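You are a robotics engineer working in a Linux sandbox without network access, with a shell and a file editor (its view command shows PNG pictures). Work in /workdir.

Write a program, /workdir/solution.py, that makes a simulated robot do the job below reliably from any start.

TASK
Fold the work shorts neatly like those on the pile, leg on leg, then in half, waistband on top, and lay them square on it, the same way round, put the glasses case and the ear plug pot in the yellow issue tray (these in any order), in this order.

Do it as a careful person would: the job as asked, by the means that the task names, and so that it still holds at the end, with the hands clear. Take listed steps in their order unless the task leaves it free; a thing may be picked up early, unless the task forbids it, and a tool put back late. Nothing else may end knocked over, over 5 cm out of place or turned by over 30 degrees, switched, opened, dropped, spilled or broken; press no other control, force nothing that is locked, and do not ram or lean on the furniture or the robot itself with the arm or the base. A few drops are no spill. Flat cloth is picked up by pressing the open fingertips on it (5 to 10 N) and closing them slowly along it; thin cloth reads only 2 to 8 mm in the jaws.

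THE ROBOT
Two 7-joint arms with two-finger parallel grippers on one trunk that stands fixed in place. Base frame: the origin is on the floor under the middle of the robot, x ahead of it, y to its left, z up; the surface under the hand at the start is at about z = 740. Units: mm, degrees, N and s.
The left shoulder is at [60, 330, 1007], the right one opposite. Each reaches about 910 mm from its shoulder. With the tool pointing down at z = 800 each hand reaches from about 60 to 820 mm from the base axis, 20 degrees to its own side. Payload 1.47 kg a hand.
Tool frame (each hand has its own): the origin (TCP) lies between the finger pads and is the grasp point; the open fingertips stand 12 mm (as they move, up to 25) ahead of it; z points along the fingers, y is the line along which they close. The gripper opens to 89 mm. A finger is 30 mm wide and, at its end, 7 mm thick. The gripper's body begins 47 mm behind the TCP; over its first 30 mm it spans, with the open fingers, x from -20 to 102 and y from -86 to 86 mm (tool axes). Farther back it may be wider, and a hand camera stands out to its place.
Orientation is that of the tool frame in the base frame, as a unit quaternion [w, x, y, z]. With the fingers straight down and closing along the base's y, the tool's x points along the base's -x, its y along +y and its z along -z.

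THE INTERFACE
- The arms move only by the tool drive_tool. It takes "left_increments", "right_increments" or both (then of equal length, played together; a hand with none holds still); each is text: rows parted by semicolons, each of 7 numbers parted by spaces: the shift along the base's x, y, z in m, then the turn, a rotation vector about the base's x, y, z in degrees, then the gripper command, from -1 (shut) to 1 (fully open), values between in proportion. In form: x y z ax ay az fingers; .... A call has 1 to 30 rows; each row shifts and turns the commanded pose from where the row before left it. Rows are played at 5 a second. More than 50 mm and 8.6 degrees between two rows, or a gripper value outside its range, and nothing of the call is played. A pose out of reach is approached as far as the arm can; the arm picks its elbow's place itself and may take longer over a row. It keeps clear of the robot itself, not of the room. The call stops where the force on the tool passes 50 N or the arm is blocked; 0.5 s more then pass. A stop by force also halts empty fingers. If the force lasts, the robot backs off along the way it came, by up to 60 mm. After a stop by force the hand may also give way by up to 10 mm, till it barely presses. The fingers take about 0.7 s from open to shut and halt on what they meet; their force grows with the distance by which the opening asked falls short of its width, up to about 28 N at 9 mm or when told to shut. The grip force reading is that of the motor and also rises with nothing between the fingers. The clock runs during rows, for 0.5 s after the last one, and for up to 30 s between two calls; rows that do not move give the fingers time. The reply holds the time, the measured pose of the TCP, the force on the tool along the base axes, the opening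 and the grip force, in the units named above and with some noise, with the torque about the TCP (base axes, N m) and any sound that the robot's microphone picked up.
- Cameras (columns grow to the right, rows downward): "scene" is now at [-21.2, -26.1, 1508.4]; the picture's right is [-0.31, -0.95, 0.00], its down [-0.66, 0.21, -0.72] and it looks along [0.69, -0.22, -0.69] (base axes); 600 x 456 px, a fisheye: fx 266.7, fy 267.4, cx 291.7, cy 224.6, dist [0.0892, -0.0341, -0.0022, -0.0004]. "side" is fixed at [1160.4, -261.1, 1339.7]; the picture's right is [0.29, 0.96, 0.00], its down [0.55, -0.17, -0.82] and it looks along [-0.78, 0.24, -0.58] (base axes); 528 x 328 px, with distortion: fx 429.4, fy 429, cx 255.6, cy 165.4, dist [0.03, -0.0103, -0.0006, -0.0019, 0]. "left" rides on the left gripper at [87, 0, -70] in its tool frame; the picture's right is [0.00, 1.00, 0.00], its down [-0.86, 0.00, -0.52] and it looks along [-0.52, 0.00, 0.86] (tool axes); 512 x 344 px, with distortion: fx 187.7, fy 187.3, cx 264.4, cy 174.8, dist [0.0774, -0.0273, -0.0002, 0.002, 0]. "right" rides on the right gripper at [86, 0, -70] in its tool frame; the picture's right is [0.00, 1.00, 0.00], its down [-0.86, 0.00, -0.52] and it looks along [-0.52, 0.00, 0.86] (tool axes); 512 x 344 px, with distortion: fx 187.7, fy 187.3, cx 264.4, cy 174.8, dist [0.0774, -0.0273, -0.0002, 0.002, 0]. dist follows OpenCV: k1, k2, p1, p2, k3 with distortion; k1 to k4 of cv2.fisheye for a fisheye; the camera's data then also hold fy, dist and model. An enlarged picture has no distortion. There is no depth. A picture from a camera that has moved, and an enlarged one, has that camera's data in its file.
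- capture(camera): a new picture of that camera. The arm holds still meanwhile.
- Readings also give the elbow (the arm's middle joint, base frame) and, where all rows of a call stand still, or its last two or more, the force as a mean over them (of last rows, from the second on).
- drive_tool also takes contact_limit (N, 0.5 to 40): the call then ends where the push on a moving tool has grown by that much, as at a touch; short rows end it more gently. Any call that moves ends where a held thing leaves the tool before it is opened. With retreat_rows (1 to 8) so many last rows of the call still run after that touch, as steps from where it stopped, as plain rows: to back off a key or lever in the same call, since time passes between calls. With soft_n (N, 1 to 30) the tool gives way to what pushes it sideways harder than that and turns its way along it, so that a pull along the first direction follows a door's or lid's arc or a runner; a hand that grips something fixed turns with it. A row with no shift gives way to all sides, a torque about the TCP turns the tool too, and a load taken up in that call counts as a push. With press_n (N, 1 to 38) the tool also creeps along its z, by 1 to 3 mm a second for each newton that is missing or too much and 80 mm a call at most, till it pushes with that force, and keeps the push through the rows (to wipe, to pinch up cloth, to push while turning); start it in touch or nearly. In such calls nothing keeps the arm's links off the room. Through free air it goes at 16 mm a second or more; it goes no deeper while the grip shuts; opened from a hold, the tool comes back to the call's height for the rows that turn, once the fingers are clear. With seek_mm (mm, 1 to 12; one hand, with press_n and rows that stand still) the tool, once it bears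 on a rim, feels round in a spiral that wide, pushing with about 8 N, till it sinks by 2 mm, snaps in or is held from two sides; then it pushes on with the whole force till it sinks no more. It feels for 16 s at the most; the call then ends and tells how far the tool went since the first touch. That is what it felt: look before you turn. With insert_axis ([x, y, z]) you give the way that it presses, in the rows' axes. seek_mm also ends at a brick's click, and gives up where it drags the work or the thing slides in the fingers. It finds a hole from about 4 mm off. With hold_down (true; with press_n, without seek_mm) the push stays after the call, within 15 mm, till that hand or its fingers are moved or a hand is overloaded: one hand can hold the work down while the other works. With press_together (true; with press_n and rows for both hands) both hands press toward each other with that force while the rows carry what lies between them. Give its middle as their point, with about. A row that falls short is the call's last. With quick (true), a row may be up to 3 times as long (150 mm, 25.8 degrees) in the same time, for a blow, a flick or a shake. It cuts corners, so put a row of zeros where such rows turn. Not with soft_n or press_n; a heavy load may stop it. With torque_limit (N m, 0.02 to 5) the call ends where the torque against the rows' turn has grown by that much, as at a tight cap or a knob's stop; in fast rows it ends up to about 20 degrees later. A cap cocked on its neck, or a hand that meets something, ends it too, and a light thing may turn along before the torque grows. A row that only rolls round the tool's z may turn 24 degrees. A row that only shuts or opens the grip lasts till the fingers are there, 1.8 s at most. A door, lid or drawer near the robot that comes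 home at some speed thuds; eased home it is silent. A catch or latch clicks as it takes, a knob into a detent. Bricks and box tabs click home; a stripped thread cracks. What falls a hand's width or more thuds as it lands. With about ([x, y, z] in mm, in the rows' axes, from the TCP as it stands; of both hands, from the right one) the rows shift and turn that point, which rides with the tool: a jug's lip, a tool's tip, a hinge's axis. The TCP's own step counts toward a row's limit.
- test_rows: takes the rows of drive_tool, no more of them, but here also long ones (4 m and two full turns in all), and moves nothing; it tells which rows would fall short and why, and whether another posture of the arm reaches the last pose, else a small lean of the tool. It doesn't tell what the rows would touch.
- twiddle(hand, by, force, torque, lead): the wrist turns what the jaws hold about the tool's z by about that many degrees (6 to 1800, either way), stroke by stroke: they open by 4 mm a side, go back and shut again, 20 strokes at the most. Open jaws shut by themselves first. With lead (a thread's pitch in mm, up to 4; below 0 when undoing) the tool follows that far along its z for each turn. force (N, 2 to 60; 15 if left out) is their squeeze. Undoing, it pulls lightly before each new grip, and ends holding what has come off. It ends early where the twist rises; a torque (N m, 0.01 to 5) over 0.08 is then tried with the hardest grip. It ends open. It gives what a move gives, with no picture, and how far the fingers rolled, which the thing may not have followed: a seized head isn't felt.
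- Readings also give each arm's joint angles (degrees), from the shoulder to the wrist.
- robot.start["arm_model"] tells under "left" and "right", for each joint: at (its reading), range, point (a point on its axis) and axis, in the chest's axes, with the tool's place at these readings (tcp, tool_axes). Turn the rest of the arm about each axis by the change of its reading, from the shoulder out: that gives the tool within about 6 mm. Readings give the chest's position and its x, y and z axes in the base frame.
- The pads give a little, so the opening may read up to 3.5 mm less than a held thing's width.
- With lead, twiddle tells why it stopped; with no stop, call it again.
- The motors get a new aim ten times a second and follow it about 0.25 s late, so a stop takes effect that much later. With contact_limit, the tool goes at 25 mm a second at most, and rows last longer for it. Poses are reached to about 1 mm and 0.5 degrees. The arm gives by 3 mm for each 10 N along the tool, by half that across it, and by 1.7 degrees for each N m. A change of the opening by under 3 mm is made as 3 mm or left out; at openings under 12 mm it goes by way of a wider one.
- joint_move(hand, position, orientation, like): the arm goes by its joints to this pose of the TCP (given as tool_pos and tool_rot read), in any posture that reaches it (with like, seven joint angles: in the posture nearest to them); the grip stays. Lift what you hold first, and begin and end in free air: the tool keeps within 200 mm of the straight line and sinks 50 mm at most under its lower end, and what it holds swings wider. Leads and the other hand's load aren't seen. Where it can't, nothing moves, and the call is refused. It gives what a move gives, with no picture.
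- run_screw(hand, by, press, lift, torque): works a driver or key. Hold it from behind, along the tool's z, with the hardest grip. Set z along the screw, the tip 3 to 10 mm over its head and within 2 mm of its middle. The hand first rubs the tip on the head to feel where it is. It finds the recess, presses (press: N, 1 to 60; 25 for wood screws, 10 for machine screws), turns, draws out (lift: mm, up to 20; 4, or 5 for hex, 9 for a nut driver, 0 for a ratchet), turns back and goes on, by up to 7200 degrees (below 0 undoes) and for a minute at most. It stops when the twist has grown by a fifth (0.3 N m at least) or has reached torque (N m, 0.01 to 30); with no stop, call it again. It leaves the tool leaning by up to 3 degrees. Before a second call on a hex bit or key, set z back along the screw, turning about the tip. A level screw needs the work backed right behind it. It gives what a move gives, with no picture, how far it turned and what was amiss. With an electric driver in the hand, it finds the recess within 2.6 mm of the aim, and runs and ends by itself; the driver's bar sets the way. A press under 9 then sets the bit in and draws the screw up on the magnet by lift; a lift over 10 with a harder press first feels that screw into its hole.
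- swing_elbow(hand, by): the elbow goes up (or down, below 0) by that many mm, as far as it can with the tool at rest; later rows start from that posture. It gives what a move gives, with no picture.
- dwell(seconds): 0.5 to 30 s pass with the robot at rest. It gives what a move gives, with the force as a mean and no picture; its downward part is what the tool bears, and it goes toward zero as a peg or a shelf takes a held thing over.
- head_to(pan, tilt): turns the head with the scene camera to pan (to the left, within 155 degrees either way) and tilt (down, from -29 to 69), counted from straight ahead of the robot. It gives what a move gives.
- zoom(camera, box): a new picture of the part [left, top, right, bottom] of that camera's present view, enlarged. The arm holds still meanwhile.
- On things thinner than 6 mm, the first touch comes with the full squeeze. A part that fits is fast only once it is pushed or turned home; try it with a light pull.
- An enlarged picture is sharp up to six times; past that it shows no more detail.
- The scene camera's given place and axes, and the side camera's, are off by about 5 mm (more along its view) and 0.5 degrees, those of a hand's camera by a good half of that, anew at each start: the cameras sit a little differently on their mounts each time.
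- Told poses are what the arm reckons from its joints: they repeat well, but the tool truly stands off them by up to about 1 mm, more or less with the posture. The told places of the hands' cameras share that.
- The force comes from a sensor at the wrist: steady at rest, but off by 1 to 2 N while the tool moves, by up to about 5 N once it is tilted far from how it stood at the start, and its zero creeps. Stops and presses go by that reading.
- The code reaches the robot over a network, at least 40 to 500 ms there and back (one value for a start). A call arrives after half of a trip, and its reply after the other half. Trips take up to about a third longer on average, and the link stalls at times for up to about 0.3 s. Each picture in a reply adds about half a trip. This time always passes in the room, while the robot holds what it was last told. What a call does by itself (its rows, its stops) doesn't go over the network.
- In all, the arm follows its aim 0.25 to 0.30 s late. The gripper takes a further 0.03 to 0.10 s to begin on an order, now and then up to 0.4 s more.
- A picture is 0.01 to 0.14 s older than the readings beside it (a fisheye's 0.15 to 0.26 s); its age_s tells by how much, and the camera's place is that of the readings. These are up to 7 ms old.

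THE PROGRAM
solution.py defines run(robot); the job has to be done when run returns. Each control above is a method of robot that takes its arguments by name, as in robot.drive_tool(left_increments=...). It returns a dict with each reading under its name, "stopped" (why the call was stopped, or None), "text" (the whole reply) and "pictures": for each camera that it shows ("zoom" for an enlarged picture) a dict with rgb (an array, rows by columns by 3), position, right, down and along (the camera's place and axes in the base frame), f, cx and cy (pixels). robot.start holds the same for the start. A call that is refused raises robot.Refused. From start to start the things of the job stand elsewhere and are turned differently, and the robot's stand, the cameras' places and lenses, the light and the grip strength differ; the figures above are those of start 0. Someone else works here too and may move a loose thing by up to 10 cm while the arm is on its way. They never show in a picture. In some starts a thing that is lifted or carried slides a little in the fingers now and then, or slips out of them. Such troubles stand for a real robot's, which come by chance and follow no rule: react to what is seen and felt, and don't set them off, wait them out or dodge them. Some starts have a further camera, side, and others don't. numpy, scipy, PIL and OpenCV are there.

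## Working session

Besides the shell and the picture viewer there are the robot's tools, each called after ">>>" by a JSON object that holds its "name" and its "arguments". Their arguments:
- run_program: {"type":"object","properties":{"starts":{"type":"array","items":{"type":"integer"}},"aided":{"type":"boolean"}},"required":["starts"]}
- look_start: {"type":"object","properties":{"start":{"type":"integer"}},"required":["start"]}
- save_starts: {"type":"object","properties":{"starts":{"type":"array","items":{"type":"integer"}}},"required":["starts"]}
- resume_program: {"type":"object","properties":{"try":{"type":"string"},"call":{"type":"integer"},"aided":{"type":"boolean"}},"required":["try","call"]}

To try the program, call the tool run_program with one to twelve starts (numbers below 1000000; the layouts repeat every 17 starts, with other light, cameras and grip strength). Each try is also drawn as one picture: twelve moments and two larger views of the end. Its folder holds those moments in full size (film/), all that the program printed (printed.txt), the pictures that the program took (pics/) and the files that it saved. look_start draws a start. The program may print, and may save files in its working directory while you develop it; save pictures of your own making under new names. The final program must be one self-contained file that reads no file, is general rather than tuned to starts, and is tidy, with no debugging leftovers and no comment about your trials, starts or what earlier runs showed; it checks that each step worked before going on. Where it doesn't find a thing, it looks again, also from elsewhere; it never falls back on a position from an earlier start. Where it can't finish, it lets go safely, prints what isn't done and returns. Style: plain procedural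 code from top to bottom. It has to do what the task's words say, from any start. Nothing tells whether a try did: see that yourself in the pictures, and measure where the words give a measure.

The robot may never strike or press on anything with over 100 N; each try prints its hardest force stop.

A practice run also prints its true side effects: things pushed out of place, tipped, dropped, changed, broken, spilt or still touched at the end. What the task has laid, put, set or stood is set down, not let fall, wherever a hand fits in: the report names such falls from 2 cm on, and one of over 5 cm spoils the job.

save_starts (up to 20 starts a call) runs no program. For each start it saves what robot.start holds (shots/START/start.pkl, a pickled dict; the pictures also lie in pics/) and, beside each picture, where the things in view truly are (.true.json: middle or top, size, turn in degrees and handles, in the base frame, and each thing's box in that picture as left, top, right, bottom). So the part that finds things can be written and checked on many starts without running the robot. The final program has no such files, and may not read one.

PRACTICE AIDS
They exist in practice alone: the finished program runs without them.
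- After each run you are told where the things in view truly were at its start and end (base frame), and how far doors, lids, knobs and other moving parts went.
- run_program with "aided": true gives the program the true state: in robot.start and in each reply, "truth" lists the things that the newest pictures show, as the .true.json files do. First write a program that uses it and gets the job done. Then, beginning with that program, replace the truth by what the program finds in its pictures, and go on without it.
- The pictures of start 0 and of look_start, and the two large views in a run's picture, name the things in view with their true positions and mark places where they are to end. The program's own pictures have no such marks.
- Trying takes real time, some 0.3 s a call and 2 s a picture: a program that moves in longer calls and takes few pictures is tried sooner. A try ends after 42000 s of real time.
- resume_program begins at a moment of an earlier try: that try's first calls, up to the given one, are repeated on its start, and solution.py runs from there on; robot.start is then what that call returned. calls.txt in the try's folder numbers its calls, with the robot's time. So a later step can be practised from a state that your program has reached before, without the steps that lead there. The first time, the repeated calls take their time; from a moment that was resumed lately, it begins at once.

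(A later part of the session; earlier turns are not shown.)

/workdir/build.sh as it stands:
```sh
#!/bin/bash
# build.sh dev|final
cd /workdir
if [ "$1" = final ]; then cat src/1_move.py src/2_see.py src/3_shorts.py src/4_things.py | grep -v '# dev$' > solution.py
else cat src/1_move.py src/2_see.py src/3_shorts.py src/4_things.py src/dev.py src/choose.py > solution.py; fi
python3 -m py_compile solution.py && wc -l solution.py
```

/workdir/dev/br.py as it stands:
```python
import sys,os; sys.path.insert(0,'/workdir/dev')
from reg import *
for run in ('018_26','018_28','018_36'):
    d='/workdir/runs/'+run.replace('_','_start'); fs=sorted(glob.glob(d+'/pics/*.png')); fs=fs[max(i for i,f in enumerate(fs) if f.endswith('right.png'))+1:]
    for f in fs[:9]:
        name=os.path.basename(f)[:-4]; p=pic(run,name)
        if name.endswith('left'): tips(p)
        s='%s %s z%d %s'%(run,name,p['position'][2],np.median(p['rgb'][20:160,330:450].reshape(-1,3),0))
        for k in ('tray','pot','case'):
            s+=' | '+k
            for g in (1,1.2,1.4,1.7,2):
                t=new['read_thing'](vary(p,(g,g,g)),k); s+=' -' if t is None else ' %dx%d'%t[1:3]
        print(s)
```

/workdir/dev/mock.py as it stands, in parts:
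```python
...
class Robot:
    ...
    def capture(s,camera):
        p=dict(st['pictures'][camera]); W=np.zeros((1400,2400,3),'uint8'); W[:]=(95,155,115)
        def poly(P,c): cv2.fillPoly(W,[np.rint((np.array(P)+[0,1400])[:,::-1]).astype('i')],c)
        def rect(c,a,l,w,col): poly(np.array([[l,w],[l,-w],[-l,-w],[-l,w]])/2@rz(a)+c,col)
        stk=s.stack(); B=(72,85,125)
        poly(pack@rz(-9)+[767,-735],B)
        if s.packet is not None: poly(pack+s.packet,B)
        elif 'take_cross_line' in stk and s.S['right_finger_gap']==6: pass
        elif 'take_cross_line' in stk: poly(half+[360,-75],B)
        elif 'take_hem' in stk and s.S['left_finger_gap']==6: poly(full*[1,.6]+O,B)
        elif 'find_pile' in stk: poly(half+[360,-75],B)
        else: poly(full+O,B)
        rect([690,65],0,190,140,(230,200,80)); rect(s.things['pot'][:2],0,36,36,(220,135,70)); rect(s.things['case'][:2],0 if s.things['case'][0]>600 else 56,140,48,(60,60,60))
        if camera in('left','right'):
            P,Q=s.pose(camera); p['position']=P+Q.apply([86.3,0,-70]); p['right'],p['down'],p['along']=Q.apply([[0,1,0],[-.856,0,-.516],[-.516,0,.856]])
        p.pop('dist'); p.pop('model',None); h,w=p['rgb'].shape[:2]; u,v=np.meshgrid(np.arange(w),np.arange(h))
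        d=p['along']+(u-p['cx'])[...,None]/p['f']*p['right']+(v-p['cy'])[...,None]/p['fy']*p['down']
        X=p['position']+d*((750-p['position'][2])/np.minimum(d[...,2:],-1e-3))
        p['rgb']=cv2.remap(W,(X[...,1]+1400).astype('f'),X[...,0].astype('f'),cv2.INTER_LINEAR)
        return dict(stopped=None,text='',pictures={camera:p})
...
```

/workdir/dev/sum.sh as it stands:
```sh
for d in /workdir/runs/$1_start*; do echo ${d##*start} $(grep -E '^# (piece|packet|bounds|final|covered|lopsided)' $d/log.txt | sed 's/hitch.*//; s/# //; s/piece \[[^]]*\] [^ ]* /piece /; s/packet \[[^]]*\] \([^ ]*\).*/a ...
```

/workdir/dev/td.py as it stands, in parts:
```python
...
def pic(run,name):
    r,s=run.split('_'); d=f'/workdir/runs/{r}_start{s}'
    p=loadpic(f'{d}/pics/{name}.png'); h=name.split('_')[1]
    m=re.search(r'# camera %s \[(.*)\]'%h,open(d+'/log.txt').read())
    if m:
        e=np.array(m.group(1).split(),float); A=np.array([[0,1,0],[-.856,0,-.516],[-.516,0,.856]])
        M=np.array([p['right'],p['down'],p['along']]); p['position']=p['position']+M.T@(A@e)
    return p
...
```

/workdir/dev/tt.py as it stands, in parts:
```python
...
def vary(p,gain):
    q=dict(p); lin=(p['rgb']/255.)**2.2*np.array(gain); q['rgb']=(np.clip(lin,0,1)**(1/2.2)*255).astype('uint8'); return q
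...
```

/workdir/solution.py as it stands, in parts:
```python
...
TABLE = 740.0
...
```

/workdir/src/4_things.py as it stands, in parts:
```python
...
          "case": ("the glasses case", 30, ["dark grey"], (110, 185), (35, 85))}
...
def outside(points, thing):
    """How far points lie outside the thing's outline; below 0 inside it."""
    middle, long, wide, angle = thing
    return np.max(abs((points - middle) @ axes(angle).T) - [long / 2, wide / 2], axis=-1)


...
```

```bash
cd /workdir && sed -n 1,125p src/4_things.py && python3 - <<'E'
import sys; sys.path.insert(0,'/workdir/dev')
from tt import *
rows=[]
for n in ('101_left','106_left','123_left'):
    p=pic('018_26',n); rows.append(np.hstack([vary(p,(g,g,g))['rgb'][:,:,::-1] for g in (1,1.4,2)]))
cv2.imwrite('/workdir/pics/a.png',np.vstack(rows))
E
```

```text
# ---------------------------------------------------------------- the small things

# kind: name, height, the colours it is sought by, and the bounds of its length and width in a picture
THINGS = {"tray": ("the yellow tray", 40, ["yellow"], (182, 265), (130, 185)),
          "pot": ("the ear plug pot", 33, ["warm", "deep orange", "orange", "orange and grey"], (24, 58), (22, 55)),
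          "case": ("the glasses case", 30, ["dark grey"], (110, 185), (35, 85))}
TRAY_WALL = 14.0

last_seen = {}


def read_thing(picture, kind):
    """Middle, length, width and direction of the thing, or None."""
    _, height, colours, lengths, widths = THINGS[kind]
    for colour in colours:
        for points in patches(picture, TABLE + height, colour, 400):
            middle, long, wide, angle = box(points)
            solid = len(points) * CELL ** 2 > 0.6 * long * wide
            if lengths[0] < long < lengths[1] and widths[0] < wide < widths[1] and (solid or kind == "tray"):
                return middle, long, wide, angle


def note_things(picture, wanted):
    """Note all things that the picture shows; return the wanted one, if it is among them."""
    found = {kind: thing for kind in THINGS if (thing := read_thing(picture, kind))}
    last_seen.update(found)
    return found.get(wanted)


def from_above(robot, kind, point):
    name, height = THINGS[kind][:2]
    yaw = 180 + np.clip(heading(point - SHOULDER[L][:2]), -45, 45)
    return look(robot, L, at(point, TABLE + height), 280, yaw, lambda p: note_things(p, kind), name)


def locate(robot, kind):
    """Measure the thing with the left camera. Where it isn't near its last place, look round with the head first."""
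    if kind in last_seen:
        try:
            return from_above(robot, kind, last_seen[kind][0])
        except Failed:
            pass
    travel(robot, L, PARK[L])
    for pan, tilt in ((10, 58), (35, 52), (-15, 52)):
        keep(robot.head_to(pan=pan, tilt=tilt))
        if note_things(snap(robot, "scene"), kind):
            return from_above(robot, kind, last_seen[kind][0])
    return from_above(robot, kind, SHOULDER[L][:2] + [390, -130])


def outside(points, thing):
    """How far points lie outside the thing's outline; below 0 inside it."""
    middle, long, wide, angle = thing
    return np.max(abs((points - middle) @ axes(angle).T) - [long / 2, wide / 2], axis=-1)


def best_grip(kind, thing, tray, spread):
    """Room, point and yaw of the grip, across the case or any way round the pot, with most room for the fingers."""
    middle = thing[0]
    outward = 180 + heading(middle - SHOULDER[L][:2])
    yaws = [outward + wrap(thing[3] - outward, 180)] if kind == "case" else outward + np.arange(-90, 91, 10)
    others = [other for name, other in last_seen.items() if name not in (kind, "tray")]
    grips = []
    for yaw in yaws:
        for aside in np.array([0, -1, 1]) * max(5, thing[2] / 2 - 20):
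            point = middle + aside * way(yaw + 90)
            fingers = point + [[x, side * (spread / 2 + 10)] for x in (-15, 15) for side in (-1, 1)] @ axes(yaw)
            wall = outside(fingers, tray) if outside(middle, tray) > -7 else -TRAY_WALL - outside(fingers, tray)
            room = min(12, np.min([wall] + [outside(fingers, other) for other in others]))
            grips.append((room - 0.02 * abs(yaw - outward) - 0.3 * abs(aside), point, yaw))
    return max(grips, key=lambda grip: grip[0])


def push_clear(robot, case, tray, yaw):
    """Push a case that lies against the tray, or on its rim, along its length to where the fingers have room."""
    out = way(case[3]) * np.copysign(1, way(case[3]) @ (case[0] - tray[0]))
    start = case[0] - (case[1] / 2 + 20) * out
    z = TABLE + (14 if outside(start, tray) > 10 else THINGS["tray"][1] + 6)
    opening[L] = 0
    yaw = 180 + wrap(yaw - 90, 180)
    follow(robot, {L: [aim(L, at(start, TABLE + 130), yaw), aim(L, at(start, TABLE + 85), yaw)]})
    if not touch(robot, L, TABLE + 85 - z):
        follow(robot, {L: [shifted(L, *85 * out, 0), shifted(L, *75 * out, 0)]}, 10)
    follow(robot, {L: [shifted(L, 0, 0, 90)]})


def pick(robot, kind, thing, point, yaw, spread):
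    """Grip the thing with the left hand; tell whether the fingers got it."""
    opening[L] = OPEN
    follow(robot, {L: [aim(L, at(point, TABLE + 130), yaw), aim(L, at(point, TABLE + 75), yaw)]})
    again = read_thing(snap(robot, L), kind)
    note("again", again, point, yaw)  # dev
    if again is not None and abs(again[1] - thing[1]) < 12 and np.linalg.norm(again[0] - thing[0]) > 18:
        return False
    opening[L] = spread
    follow(robot, {L: [aim(L, at(point, TABLE + 55), yaw)] * 2})
    if not touch(robot, L, 50, 5) or tip(L)[2] < TABLE + 20:
        set_fingers(robot, [L], min(thing[2], 48) - 16, 4)
        if gap(L) > opening[L] + 3:
            return True
        set_fingers(robot, [L], spread)
    follow(robot, {L: [shifted(L, 0, 0, 80)]})
    return False


def carry(robot, point, yaw, z):
    """Take what the left hand holds to point at that height, and lower it till it stands; tell how far that was."""
    follow(robot, {L: [shifted(L, 0, 0, z - tip(L)[2]), aim(L, at(point, z), yaw)]}, 25)
    peek(L)  # dev
    touch(robot, L, 85)
    return z - tip(L)[2]


def berth(kind, tray):
    """Where the thing is to stand: the pot toward a corner of the tray, the case along the side away from the pot."""
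    ahead, left = axes(tray[3])
    if kind == "pot":
        return tray[0] + 42 * ahead + 32 * left
    return tray[0] - np.copysign(20, left @ (last_seen["pot"][0] - tray[0])) * left


def put_in_tray(robot, kind):
    """Set the thing down in the tray. If it slips on the way, take it up again, also from within the tray."""
    released = inside = False
    for attempt, play in enumerate((22, 16, 20, 14, 18, 12, 28, 16, 20)):
```

View /workdir/pics/a.png

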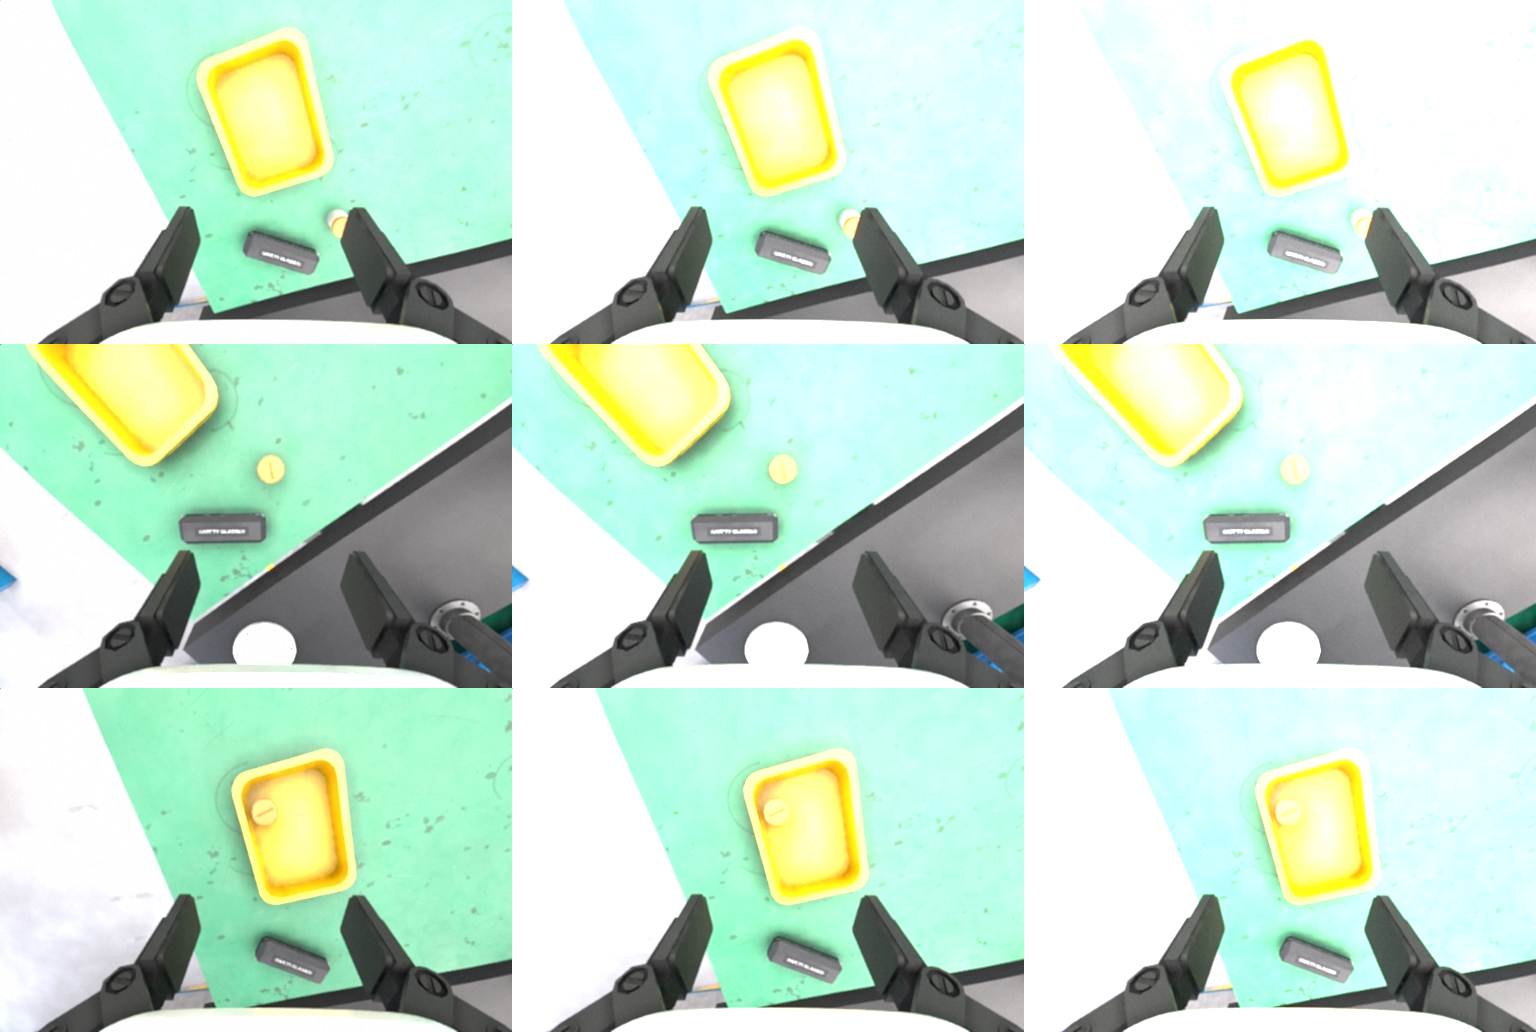

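```bash
cd /workdir && sed -i 's/(r < 0.9 \* g) \& (b < 0.96 \* g) \& (g > 40))/(r < 0.9 * g) \& (b < 1.03 * g) \& (g > 40))/' src/2_see.py && python3 dev/br.py | head -9 && python3 dev/reg.py 018 021 | grep -v "pot z1... old None" | grep -v "tray z[89].. " ; ./build.sh dev && python3 dev/mock.py
```

```text
018_26 099_scene z1488 [ 79. 124. 111.] | tray 222x158 222x156 222x158 222x158 222x158 | pot 46x43 46x43 46x43 46x43 46x43 | case 138x48 138x48 139x48 139x48 139x48
018_26 101_left z1060 [198. 255. 243.] | tray 199x146 192x142 192x142 188x139 - | pot 40x28 40x28 - - - | case 135x53 135x53 136x53 135x53 135x53
018_26 103_left z1050 [188. 255. 230.] | tray - - - - - | pot 37x28 - - - - | case 136x48 136x48 136x48 137x48 125x37
018_26 106_left z1052 [173. 255. 215.] | tray 193x152 190x146 186x143 184x137 - | pot 40x38 38x37 37x32 - - | case 135x49 135x48 135x49 135x48 135x49
018_26 108_left z910 [191. 255. 236.] | tray - - - - - | pot 40x38 40x38 38x38 38x38 38x36 | case - - - - -
018_26 114_left z896 [255. 254. 117.] | tray - - - - - | pot - - - - - | case - - - - -
018_26 121_left z1059 [185. 255. 227.] | tray 200x150 198x144 192x144 190x140 186x138 | pot - - - - - | case 135x52 135x52 136x52 136x52 135x52
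018_26 123_left z1053 [170. 254. 208.] | tray 198x150 198x152 195x149 192x144 190x143 | pot - - - - - | case 135x51 137x53 137x53 136x53 136x53
018_26 125_left z1137 [189. 255. 232.] | tray 200x150 194x147 191x144 186x138 185x135 | pot - - - - - | case 136x51 136x51 136x51 136x52 136x52
018_23 106_left tray z1059 old [503.  98. 229. 127.  44.] new None
018_28 143_left tray z1048 old [534.  92. 193. 115.  55.] new None
018_35 134_left case z904 old None new [224. 250. 126.  42. -90.]
018_38 097_scene tray z1488 old None new [695. 174. 240. 162.   0.]
018_47 099_left pot z1062 old [355.  88.  48.  34.   0.] new [355.  94.  48.  46.   0.]
021_50 029_left pot z1059 old [630. 243.  54.  44.   0.] new [625. 242.  42.  40.  45.]
021_50 036_left pot z1058 old [628. 246.  56.  45.  42.] new [625. 242.  42.  40.  45.]
021_50 054_left pot z1060 old [626. 246.  54.  45.  56.] new [625. 242.  42.  40.  45.]
021_54 047_left pot z1059 old [640. 147.  53.  43.  45.] new [636. 144.  42.  40.  45.]
021_54 054_left pot z1060 old [639. 147.  56.  45.  42.] new [636. 143.  42.  40.   0.]
021_63 046_left pot z1061 old [740.  99.  54.  44.   0.] new [735.  99.  44.  40.   0.]
021_63 049_left pot z1053 old [385. 238.  49.  25.  63.] new [734. 100.  42.  40.  45.]
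021_63 063_left pot z1053 old [376. 242.  50.  26. -90.] new [734. 100.  42.  40.  45.]
021_63 074_left pot z1060 old [741. 100.  56.  46.   0.] new [736.  99.  42.  40.   0.]
631
937 solution.py
Stopped: can't make out the yellow tray. Not done: the ear plug pot in the tray; the glasses case in the tray.
```

>>> {"name": "run_program", "arguments": {"starts": [59,67,50,63,26,58,60,55], "aided": true}}

```text
start 59: the program ran to its end; ended at 120 s after 65 calls; force stops 0; side effects: none; picture: runs/022_start59/film.png
truly, at the start (base frame, mm): blue work shorts middle [538.0, -205.0, 743.0], its own corners (two of the hem, then the upper outer ends) [[300.0, 112.0, 747.0], [300.0, -522.0, 746.0], [779.0, -403.0, 747.0], [779.0, -11.0, 751.0]], the middle of its top edge [780.0, -205.0, 742.0], 100% lying open; glasses case middle [366.0, 337.0, 756.0], turned -1.0 degrees; yellow issue tray top [590.0, 215.0, 744.0], turned 0.0 degrees; ear plug pot middle [409.0, 211.0, 756.0], turned 97.0 degrees; issue tray middle [590.0, 215.0, 760.0], turned 0.0 degrees
truly, at the end (base frame, mm): blue work shorts middle [538.0, -205.0, 743.0], its own corners (two of the hem, then the upper outer ends) [[300.0, 112.0, 747.0], [300.0, -522.0, 746.0], [779.0, -403.0, 747.0], [779.0, -11.0, 751.0]], the middle of its top edge [780.0, -205.0, 742.0], 100% lying open; glasses case middle [590.0, 165.0, 760.0], turned -80.0 degrees; yellow issue tray top [588.0, 186.0, 744.0], turned 9.0 degrees; ear plug pot middle [621.0, 221.0, 760.0], turned 37.0 degrees; issue tray middle [588.0, 186.0, 760.0], turned 9.0 degrees; folded work shorts middle [511.0, -714.0, 764.0], turned -82.0 degrees; folded work shorts middle [496.0, -725.0, 748.0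], turned -85.0 degrees
Done: the shorts lie folded on the pile, and the pot and the case are in the tray.

start 67: the program ran to its end; ended at 116 s after 65 calls; force stops 0; side effects: none; picture: runs/022_start67/film.png
truly, at the start (base frame, mm): blue work shorts middle [538.0, -205.0, 743.0], its own corners (two of the hem, then the upper outer ends) [[300.0, 112.0, 747.0], [300.0, -522.0, 746.0], [780.0, -403.0, 747.0], [779.0, -10.0, 751.0]], the middle of its top edge [780.0, -205.0, 742.0], 100% lying open; glasses case middle [448.0, 216.0, 756.0], turned 0.0 degrees; yellow issue tray top [590.0, 215.0, 744.0], turned 0.0 degrees; ear plug pot middle [351.0, 221.0, 756.0], turned -66.0 degrees; issue tray middle [590.0, 215.0, 760.0], turned 0.0 degrees
truly, at the end (base frame, mm): blue work shorts middle [538.0, -205.0, 743.0], its own corners (two of the hem, then the upper outer ends) [[300.0, 112.0, 747.0], [300.0, -522.0, 746.0], [780.0, -403.0, 747.0], [779.0, -10.0, 751.0]], the middle of its top edge [780.0, -205.0, 742.0], 100% lying open; glasses case middle [587.0, 199.0, 760.0], turned -90.0 degrees; yellow issue tray top [590.0, 215.0, 744.0], turned 0.0 degrees; ear plug pot middle [632.0, 251.0, 760.0], turned -136.0 degrees; issue tray middle [590.0, 215.0, 760.0], turned 0.0 degrees; folded work shorts middle [469.0, -742.0, 764.0], turned -90.0 degrees; folded work shorts middle [450.0, -755.0, 748.0], turned -93.0 degrees
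Done: the shorts lie folded on the pile, and the pot and the case are in the tray.

start 50: the program ran to its end; ended at 110 s after 65 calls; force stops 0; side effects: none; picture: runs/022_start50/film.png
truly, at the start (base frame, mm): blue work shorts middle [538.0, -205.0, 743.0], its own corners (two of the hem, then the upper outer ends) [[300.0, 112.0, 747.0], [300.0, -522.0, 746.0], [780.0, -403.0, 747.0], [779.0, -10.0, 751.0]], the middle of its top edge [780.0, -205.0, 742.0], 100% lying open; glasses case middle [448.0, 216.0, 756.0], turned 0.0 degrees; yellow issue tray top [590.0, 215.0, 744.0], turned 0.0 degrees; ear plug pot middle [351.0, 221.0, 756.0], turned -66.0 degrees; issue tray middle [590.0, 215.0, 760.0], turned 0.0 degrees
truly, at the end (base frame, mm): blue work shorts middle [538.0, -205.0, 743.0], its own corners (two of the hem, then the upper outer ends) [[300.0, 112.0, 747.0], [300.0, -522.0, 746.0], [780.0, -403.0, 747.0], [779.0, -10.0, 751.0]], the middle of its top edge [780.0, -205.0, 742.0], 100% lying open; glasses case middle [590.0, 191.0, 760.0], turned -90.0 degrees; yellow issue tray top [590.0, 212.0, 744.0], turned 0.0 degrees; ear plug pot middle [628.0, 238.0, 760.0], turned -134.0 degrees; issue tray middle [590.0, 212.0, 760.0], turned 0.0 degrees; folded work shorts middle [469.0, -742.0, 764.0], turned -90.0 degrees; folded work shorts middle [450.0, -755.0, 748.0], turned -93.0 degrees
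Done: the shorts lie folded on the pile, and the pot and the case are in the tray.

start 63: the program ran to its end; ended at 106 s after 71 calls; force stops 0; side effects: none; picture: runs/022_start63/film.png
truly, at the start (base frame, mm): blue work shorts middle [638.0, -355.0, 743.0], its own corners (two of the hem, then the upper outer ends) [[400.0, -38.0, 747.0], [400.0, -672.0, 746.0], [879.0, -553.0, 747.0], [879.0, -161.0, 751.0]], the middle of its top edge [880.0, -355.0, 742.0], 100% lying open; glasses case middle [476.0, 131.0, 756.0], turned -34.0 degrees; yellow issue tray top [690.0, 65.0, 744.0], turned 0.0 degrees; ear plug pot middle [389.0, 11.0, 756.0], turned 172.0 degrees; issue tray middle [690.0, 65.0, 760.0], turned 0.0 degrees
truly, at the end (base frame, mm): blue work shorts middle [638.0, -355.0, 743.0], its own corners (two of the hem, then the upper outer ends) [[400.0, -38.0, 747.0], [400.0, -672.0, 746.0], [879.0, -553.0, 747.0], [879.0, -161.0, 751.0]], the middle of its top edge [880.0, -355.0, 742.0], 100% lying open; glasses case middle [700.0, 46.0, 760.0], turned -90.0 degrees; yellow issue tray top [691.0, 64.0, 744.0], turned 0.0 degrees; ear plug pot middle [741.0, 94.0, 760.0], turned -133.0 degrees; issue tray middle [691.0, 64.0, 760.0], turned 0.0 degrees
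Done: the shorts lie folded on the pile, and the pot and the case are in the tray.

start 26: the program ran to its end; ended at 133 s after 79 calls; force stops 0; side effects: ear plug pot was let fall 5 cm into its place; picture: runs/022_start26/film.png
truly, at the start (base frame, mm): blue work shorts middle [488.0, -255.0, 743.0], its own corners (two of the hem, then the upper outer ends) [[250.0, 62.0, 747.0], [250.0, -572.0, 746.0], [729.0, -453.0, 747.0], [729.0, -61.0, 751.0]], the middle of its top edge [730.0, -255.0, 742.0], 100% lying open; glasses case middle [309.0, 217.0, 756.0], turned 142.0 degrees; yellow issue tray top [540.0, 165.0, 744.0], turned 0.0 degrees; ear plug pot middle [335.0, 98.0, 756.0], turned 153.0 degrees; issue tray middle [540.0, 165.0, 760.0], turned 0.0 degrees
truly, at the end (base frame, mm): blue work shorts middle [488.0, -255.0, 743.0], its own corners (two of the hem, then the upper outer ends) [[250.0, 62.0, 746.0], [250.0, -572.0, 746.0], [729.0, -454.0, 747.0], [729.0, -61.0, 751.0]], the middle of its top edge [730.0, -255.0, 742.0], 100% lying open; glasses case middle [549.0, 137.0, 760.0], turned 89.0 degrees; yellow issue tray top [540.0, 160.0, 744.0], turned 0.0 degrees; ear plug pot middle [599.0, 193.0, 763.0], turned 124.0 degrees; issue tray middle [540.0, 160.0, 760.0], turned 0.0 degrees; folded work shorts middle [457.0, -777.0, 764.0], turned -93.0 degrees; folded work shorts middle [437.0, -786.0, 748.0], turned -95.0 degrees
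Done: the shorts lie folded on the pile, and the pot and the case are in the tray.

start 58: the program ran to its end; ended at 92 s after 57 calls; force stops 0; side effects: glasses case was let fall 2 cm into its place; picture: runs/022_start58/film.png
truly, at the start (base frame, mm): blue work shorts middle [588.0, -305.0, 743.0], its own corners (two of the hem, then the upper outer ends) [[350.0, 12.0, 747.0], [350.0, -622.0, 746.0], [829.0, -503.0, 747.0], [829.0, -111.0, 751.0]], the middle of its top edge [830.0, -305.0, 742.0], 100% lying open; glasses case middle [405.0, 140.0, 756.0], turned -107.0 degrees; yellow issue tray top [640.0, 115.0, 744.0], turned 0.0 degrees; ear plug pot middle [376.0, 256.0, 756.0], turned 99.0 degrees; issue tray middle [640.0, 115.0, 760.0], turned 0.0 degrees
truly, at the end (base frame, mm): blue work shorts middle [588.0, -305.0, 743.0], its own corners (two of the hem, then the upper outer ends) [[350.0, 12.0, 747.0], [350.0, -622.0, 746.0], [829.0, -503.0, 747.0], [829.0, -111.0, 751.0]], the middle of its top edge [830.0, -305.0, 742.0], 100% lying open; glasses case middle [646.0, 92.0, 760.0], turned -90.0 degrees; yellow issue tray top [640.0, 112.0, 744.0], turned 0.0 degrees; ear plug pot middle [683.0, 145.0, 760.0], turned 22.0 degrees; issue tray middle [640.0, 112.0, 760.0], turned 0.0 degrees; folded work shorts middle [547.0, -837.0, 764.0], turned -88.0 degrees; folded work shorts middle [529.0, -851.0, 748.0], turned -90.0 degrees
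Done: the shorts lie folded on the pile, and the pot and the case are in the tray.

start 60: the program ran to its end; ended at 229 s after 129 calls; force stops 0; side effects: none; picture: runs/022_start60/film.png
truly, at the start (base frame, mm): blue work shorts middle [488.0, -255.0, 743.0], its own corners (two of the hem, then the upper outer ends) [[250.0, 62.0, 747.0], [250.0, -572.0, 746.0], [729.0, -453.0, 747.0], [729.0, -61.0, 751.0]], the middle of its top edge [730.0, -255.0, 742.0], 100% lying open; glasses case middle [309.0, 217.0, 756.0], turned 142.0 degrees; yellow issue tray top [540.0, 165.0, 744.0], turned 0.0 degrees; ear plug pot middle [335.0, 98.0, 756.0], turned 153.0 degrees; issue tray middle [540.0, 165.0, 760.0], turned 0.0 degrees
truly, at the end (base frame, mm): blue work shorts middle [488.0, -255.0, 743.0], its own corners (two of the hem, then the upper outer ends) [[250.0, 62.0, 747.0], [250.0, -572.0, 746.0], [729.0, -453.0, 747.0], [729.0, -61.0, 751.0]], the middle of its top edge [730.0, -255.0, 742.0], 100% lying open; glasses case middle [545.0, 144.0, 760.0], turned 90.0 degrees; yellow issue tray top [543.0, 164.0, 744.0], turned 0.0 degrees; ear plug pot middle [590.0, 186.0, 762.0], turned -7.0 degrees; issue tray middle [543.0, 164.0, 760.0], turned 0.0 degrees; folded work shorts middle [457.0, -777.0, 764.0], turned -93.0 degrees; folded work shorts middle [437.0, -786.0, 748.0], turned -95.0 degrees
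Done: the shorts lie folded on the pile, and the pot and the case are in the tray.

start 55: the program ran to its end; ended at 167 s after 83 calls; force stops 0; side effects: none; picture: runs/022_start55/film.png
truly, at the start (base frame, mm): blue work shorts middle [638.0, -255.0, 743.0], its own corners (two of the hem, then the upper outer ends) [[400.0, 62.0, 747.0], [400.0, -572.0, 746.0], [879.0, -453.0, 747.0], [879.0, -61.0, 751.0]], the middle of its top edge [880.0, -255.0, 742.0], 100% lying open; glasses case middle [528.0, 270.0, 756.0], turned 175.0 degrees; yellow issue tray top [690.0, 165.0, 744.0], turned 0.0 degrees; ear plug pot middle [526.0, 147.0, 756.0], turned -111.0 degrees; issue tray middle [690.0, 165.0, 760.0], turned 0.0 degrees
truly, at the end (base frame, mm): blue work shorts middle [638.0, -255.0, 743.0], its own corners (two of the hem, then the upper outer ends) [[400.0, 62.0, 747.0], [400.0, -572.0, 746.0], [879.0, -453.0, 747.0], [879.0, -61.0, 751.0]], the middle of its top edge [880.0, -255.0, 742.0], 100% lying open; glasses case middle [689.0, 146.0, 760.0], turned 91.0 degrees; yellow issue tray top [690.0, 165.0, 744.0], turned 0.0 degrees; ear plug pot middle [730.0, 203.0, 760.0], turned 149.0 degrees; issue tray middle [690.0, 165.0, 760.0], turned 0.0 degrees
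Done: the shorts lie folded on the pile, and the pot and the case are in the tray.
```

```bash
cd /workdir && sed -i 's/rect(\[690,65\],0,190,140/rect([690,65],0,220,165/' dev/mock.py && python3 dev/mock.py; for s in 59 26 58; do echo "== $s"; cat runs/022_start$s/log.txt | sed 's/ j\[[^]]*\]//' | grep -v 'snap' | grep -E '#|<|touch|push' | cut -c1-175 | tail -n +6 | head -34; done
```

```text
Done: the shorts lie folded on the pile, and the pot and the case are in the tray.
== 59
 16   31.1 pick/set_fingers  | L [408,211,745] ln0 F[0,0,0] g36.9 <pot [409,210,757] y98 t0>
 17   34.5 follow/move  | L [631,245,803] ln0 F[0,0,0] g36.9 <pot [631,244,815] y27 t0>
 18    0.0 carry/peek left <pot [631,245,815] y27 t0>
 19   38.5 touch/move  | L [631,245,749] ln0 F[0,0,0] g36.9 <pot [631,244,761] y26 t0>
 20   40.0 put_in_tray/set_fingers  | L [631,246,749] ln0 F[0,0,0] g51.6 <pot [631,244,760] y27 t0>
# found pot ([631.5 243.5] 40.2 38.8 45.0) room 8.9 tray ([589. 214.] 204.0 154.0 0.0)
# found case ([366. 337.] 132.0 46.0 -90.0) room 10.2 tray ([589. 214.] 204.0 154.0 0.0)
# again ([368. 342.] 134.0 46.0 -90.0) [366. 337.] 270.0
 33   61.1 touch/move  | L [366,337,746] ln0 F[0,0,0] g67.5
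 34   63.5 pick/set_fingers  | L [366,337,746] ln0 F[-1,0,2] g48.0 <case [366,337,756] y0 t0>
 35   66.4 follow/move  | L [487,260,804] ln0 F[0,0,-1] g48.0 <case [488,260,814] y-49 t0>
 36   67.6 carry/set_fingers  | L [487,260,803] ln0 F[0,0,0] g58.5 <case [475,249,788] y-58 t28>
# DROPPED case 0
# found case ([480.4 250.1] 144.6 54.5 39.8) room -33.0 tray ([588. 214.] 206.0 154.0 0.0)
 45   84.8 touch/move  | L [551,308,754] ln0 F[0,0,0] g0.0 <case [455,247,781] y-58 t22>
 46   87.7 follow/move  | L [493,261,754] ln0 F[0,0,0] g0.0 <case [415,204,756] y-74 t0> <pot [620,221,760] y37 t0> <tray [587,186,760] y10 t0>
# found case ([414.6 203.6] 135.0 50.0 14.4) room 11.3 tray ([585.8 185.2] 208.6 156.7 10.0)
# again ([418.3 204. ] 132.7 47.9 14.7) [414.6 203.6] 194.4
 55  102.0 touch/move  | L [414,204,746] ln0 F[0,0,0] g69.6
 56  104.3 pick/set_fingers  | L [414,204,746] ln0 F[-2,0,4] g48.0 <case [415,204,756] y-76 t0>
 57  107.4 follow/move  | L [589,165,803] ln0 F[0,0,-1] g48.0 <case [590,165,813] y-80 t0> <pot [621,221,760] y37 t0> <tray [588,186,760] y9 t0>
 59  111.3 touch/move  | L [589,165,750] ln0 F[0,0,-1] g48.0 <case [590,165,760] y-80 t0>
 60  112.8 put_in_tray/set_fingers  | L [589,165,750] ln0 F[0,0,0] g60.0 <tray [588,186,760] y10 t0>
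 61  115.7 follow/move  | L [590,165,839] ln0 F[0,0,0] g60.3 <tray [588,186,760] y9 t0>
# found case ([589.4 164.2] 131.9 43.6 10.0) room 3.0 tray ([587.4 184.9] 206.3 156.8 9.7)
== 26
 16   32.9 pick/set_fingers  | L [337,96,745] ln0 F[0,0,0] g36.4 <pot [335,98,757] y153 t0>
 17   36.5 follow/move  | L [584,193,802] ln0 F[0,0,0] g36.4 <pot [584,197,813] y104 t0>
 18   37.5 carry/set_fingers  | L [584,193,803] ln0 F[0,0,0] g46.4 <pot [556,181,763] y119 t88>
# DROPPED pot -100
# found pot ([559.5 177.8] 37.0 31.4 -48.8) room 11.2 tray ([542. 161.] 202.0 152.0 0.0)
# again None [559.5 177.8] 123.0
 33   59.3 touch/move  | L [560,178,745] ln0 F[0,0,0] g46.8
 34   61.0 pick/set_fingers  | L [560,178,746] ln0 F[0,0,0] g32.8 <pot [558,182,763] y123 t90>
 35   63.4 follow/move  | L [584,193,804] ln0 F[0,0,0] g32.8 <pot [585,198,821] y90 t90>
 36    0.0 carry/peek left <pot [584,198,820] y90 t90>
 37   67.3 touch/move  | L [584,193,746] ln0 F[0,0,1] g32.8 <pot [584,197,763] y90 t90>
 38   68.6 put_in_tray/set_fingers  | L [584,193,745] ln0 F[0,0,0] g43.2 <pot [584,194,763] y89 t88>
# found pot ([586. 190.] 38.0 34.0 -90.0) room 6.9 tray ([542. 161.] 202.0 152.0 0.0)
# found case ([311.6 212.1] 134.7 47.7 51.7) room 10.5 tray ([542. 161.] 202.0 152.0 0.0)
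# again ([315.7 220.3] 132.0 45.5 51.8) [311.6 212.1] 231.7
 55   92.9 touch/move  | L [312,212,746] ln0 F[0,0,0] g69.6
 56   95.1 pick/set_fingers  | L [312,212,746] ln0 F[0,0,0] g48.0 <case [314,214,756] y142 t0>
 57   98.8 follow/move  | L [490,157,803] ln0 F[0,0,-1] g48.0 <case [493,158,813] y102 t0>
 58   99.9 carry/set_fingers  | L [490,157,803] ln0 F[0,0,0] g58.4 <case [503,164,781] y109 t17> <pot [600,196,763] y124 t88>
# DROPPED case -50
# found case ([500.6 155.9] 141.2 52.5 17.5) room 10.6 tray ([542. 161.] 202.0 152.0 0.0)
# again None [500.6 155.9] 197.5
 69  117.0 touch/move  | L [501,156,746] ln0 F[0,0,0] g66.0
 70  119.2 pick/set_fingers  | L [501,156,746] ln0 F[0,0,0] g48.4 <case [507,158,780] y107 t17>
 71  121.8 follow/move  | L [542,141,804] ln0 F[0,0,-1] g48.4 <case [548,142,838] y89 t16>
 73  125.8 touch/move  | L [542,141,744] ln0 F[0,0,-1] g47.6 <case [548,142,778] y90 t14>
 74  127.7 put_in_tray/set_fingers  | L [542,141,743] ln0 F[-1,2,1] g62.8 <case [549,138,760] y89 t0> <pot [599,194,763] y124 t88> <tray [540,160,760] y0 t0>
 75  129.8 follow/move  | L [541,141,834] ln0 F[0,0,0] g63.2 <case [549,137,760] y89 t0> <pot [599,193,763] y124 t88>
# found case ([551. 131.] 132.0 44.0 0.0) room -0.9 tray ([541. 155.] 200.0 152.0 0.0)
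== 58
 16   29.0 pick/set_fingers  | L [378,255,746] ln0 F[0,0,1] g37.1 <pot [376,255,757] y99 t0>
 17   33.0 follow/move  | L [683,146,805] ln0 F[-1,0,0] g37.1 <pot [683,148,815] y22 t0>
 18    0.0 carry/peek left <pot [684,148,814] y22 t0>
 19   36.6 touch/move  | L [683,145,751] ln0 F[0,0,1] g37.1 <pot [683,148,761] y22 t0>
 20   37.7 put_in_tray/set_fingers  | L [683,145,751] ln0 F[0,1,1] g49.9 <pot [683,148,760] y22 t0>
# found pot ([686. 147.] 42.0 40.0 0.0) room 6.2 tray ([641. 114.] 204.0 154.0 0.0)
# found case ([407.9 137.7] 136.7 49.2 -15.5) room 11.7 tray ([641. 114.] 204.0 154.0 0.0)
# again ([411.8 137.3] 133.3 46.6 -16.3) [407.9 137.7] 164.5
 33   54.4 touch/move  | L [408,138,746] ln0 F[0,0,0] g70.8
 34   56.3 pick/set_fingers  | L [408,139,746] ln0 F[0,0,1] g48.4 <case [405,140,756] y-106 t0>
 35   59.0 follow/move  | L [574,107,803] ln0 F[-1,1,0] g48.1 <case [571,107,813] y-95 t0>
 36   60.1 carry/set_fingers  | L [574,107,803] ln0 F[-1,1,1] g58.3 <case [590,107,783] y-92 t19>
# DROPPED case -35
# found case ([586. 108.] 138.0 54.0 0.0) room 11.5 tray ([641. 114.] 204.0 154.0 0.0)
# again ([546.3 109. ] 155.8 63.9 1.9) [586. 108.] 180.0
 47   76.6 touch/move  | L [586,108,745] ln0 F[0,0,1] g66.1
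 48   78.7 pick/set_fingers  | L [586,108,745] ln0 F[0,0,1] g47.6 <case [591,108,782] y-90 t19>
 49   80.7 follow/move  | L [640,94,803] ln0 F[-1,0,0] g47.6 <case [645,94,840] y-90 t20>
 51   84.5 touch/move  | L [641,94,745] ln0 F[0,1,1] g47.6 <case [646,94,782] y-90 t19>
 52   85.6 put_in_tray/set_fingers  | L [641,94,745] ln0 F[0,2,0] g63.5 <case [646,92,760] y-90 t0> <pot [683,145,760] y22 t0> <tray [640,112,760] y0 t0>
# found case ([646.  90.] 130.0 42.0 0.0) room 1.6 tray ([641. 111.] 204.0 156.0 0.0)
```

```bash
cd /workdir && python3 - <<'E'
p='src/4_things.py'; s=open(p).read()
s=s.replace('''    z = TABLE + (14 if outside(start, tray) > 10 else THINGS["tray"][1] + 6)
''','''    free = outside(start + np.outer(np.arange(0, 90, 10), out), tray).min() > 10
    z = TABLE + (14 if free else THINGS["tray"][1] + 6)
''')
open(p,'w').write(s)
E
./build.sh dev && python3 dev/mock.py && cp src/choose.py dev/choose_drops.py && printf 'def choose(robot, steps): return steps\n' > src/choose.py && ./build.sh dev && python3 dev/mock.py && ./build.sh final && python3 dev/mock.py; python3 -m pyflakes solution.py 2>&1 | head; awk 'length>120{print FILENAME": "FNR": "length}' solution.py; grep -n "note(\|peek\|truth\|open(" solution.py; sed -n '/^def colour_map/,/^def patches/p;/^def put_in_tray/,$p' solution.py
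```

```text
938 solution.py
Done: the shorts lie folded on the pile, and the pot and the case are in the tray.
917 solution.py
Done: the shorts lie folded on the pile, and the pot and the case are in the tray.
842 solution.py
Done: the shorts lie folded on the pile, and the pot and the case are in the tray.
python3.13: No module named pyflakes
solution.py: 257: 121
solution.py: 291: 124
solution.py: 542: 122
solution.py: 591: 121
def colour_map(picture, z, colour):
    """A mask over GRID: where the picture, laid on the level z, shows that colour."""
    u, v = project(picture, np.dstack([GRID, np.full(GRID.shape[:2], z)]))
    rgb = cv2.remap(np.ascontiguousarray(picture["rgb"]), u, v, cv2.INTER_LINEAR)
    r, g, b = balanced(cv2.GaussianBlur(rgb.astype("f"), (0, 0), 0.7) + 1).transpose(2, 0, 1)
    if colour == "blue":
        deep = tidy((b > 1.25 * g) & (r > 0.6 * g), 10)
        return tidy((b > 1.07 * g) & (cv2.dilate(deep, disc(18)) > 0))
    green = tidy((r > 0.42 * g) & (r < 0.9 * g) & (b < 1.03 * g) & (g > 40))
    outlines = cv2.findContours(green, cv2.RETR_EXTERNAL, cv2.CHAIN_APPROX_SIMPLE)[0]
    if not outlines:
        return green
    hull = cv2.fillConvexPoly(np.zeros_like(green), cv2.convexHull(max(outlines, key=cv2.contourArea)), 1)
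    on_bench = cv2.erode(hull, disc(14)) > 0
    warm = on_bench & (b < 0.78 * r) & (r > 0.84 * g) & (r > 60)
    grey = on_bench & (r > 0.78 * g) & (b > 0.8 * g) & (b < 1.25 * g) & ~warm
    if "fingertips" in picture:
        columns, rows = picture["fingertips"]
        grey &= (v < rows.min()) | ((u > columns[0]) & (u < columns[1]))
    if colour == "dark grey":
        return tidy(grey & (g < 135), 14)
    hue = (g - b) / np.maximum(r - b, 1)
    orange = warm & (hue < 0.62)
    if colour == "orange and grey":
        return tidy(orange | (grey & (cv2.dilate(tidy(orange), disc(70)) > 0)))
    return tidy({"warm": warm, "yellow": warm & (hue > 0.58), "orange": orange, "deep orange": warm & (hue < 0.56)}[colour])


def patches(picture, z, colour, least):
def put_in_tray(robot, kind):
    """Set the thing down in the tray. If it slips on the way, take it up again, also from within the tray."""
    released = inside = False
    for attempt, play in enumerate((22, 16, 20, 14, 18, 12, 28, 16, 20)):
        tray = locate(robot, "tray")
        try:
            thing = locate(robot, kind)
        except Failed:
            if released:  # it is nowhere on the bench, and doesn't stand out against the tray
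                return
            raise
        spread = min(thing[2], 50) + play
        room, point, yaw = best_grip(kind, thing, tray, spread)
        inside = outside(thing[0], tray) < -20
        if inside and (released or room < -12):
            return
        released = False
        if attempt % 2 and kind == "case" and room < -6 and not inside:
            push_clear(robot, thing, tray, yaw)
            continue
        if not pick(robot, kind, thing, point, yaw, spread):
            continue
        inside, z = False, tip(L)[2] + THINGS["tray"][1] + 18
        try:
            released = carry(robot, berth(kind, tray), yaw + wrap(tray[3] + 90 * (kind == "pot") - yaw, 180), z) > 40
            if not released:
                carry(robot, point, yaw, z)
        except Slipped:
            pass
        last_seen[kind] = (tip(L)[:2], *thing[1:])
        set_fingers(robot, [L], min(max(gap(L), thing[2]) + 10, OPEN), 2)
        follow(robot, {L: [pose(L), shifted(L, 0, 0, 90)]}, 20)
    if not (inside or released):
        raise Failed("can't get " + THINGS[kind][0] + " into the tray")


# ---------------------------------------------------------------- the job

def let_go(robot):
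    """Set down whatever the hands hold, and take them up."""
    for hand in (L, R):
        try:
            if opening[hand] < gap(hand) - 1:
                for _ in range(3):
                    if touch(robot, hand, 120):
                        break
            set_fingers(robot, [hand], min(gap(hand) + 25, OPEN), 2)
            follow(robot, {hand: [shifted(hand, 0, 0, max(0, TABLE + 180 - tip(hand)[2]))]}, slack=200)
        except (Failed, robot.Refused):
            continue


def run(robot):
    keep(robot.start)
    steps = [("the shorts, folded and laid on the pile", lambda: fold_shorts(robot)),
             ("the ear plug pot in the tray", lambda: put_in_tray(robot, "pot")),
             ("the glasses case in the tray", lambda: put_in_tray(robot, "case"))]
    for i, (_, step) in enumerate(steps):
        try:
            step()
        except (Failed, robot.Refused) as reason:
            let_go(robot)
            print("Stopped: %s. Not done: %s." % (reason, "; ".join(name for name, _ in steps[i:])))
            return
    print("Done: the shorts lie folded on the pile, and the pot and the case are in the tray.")
```

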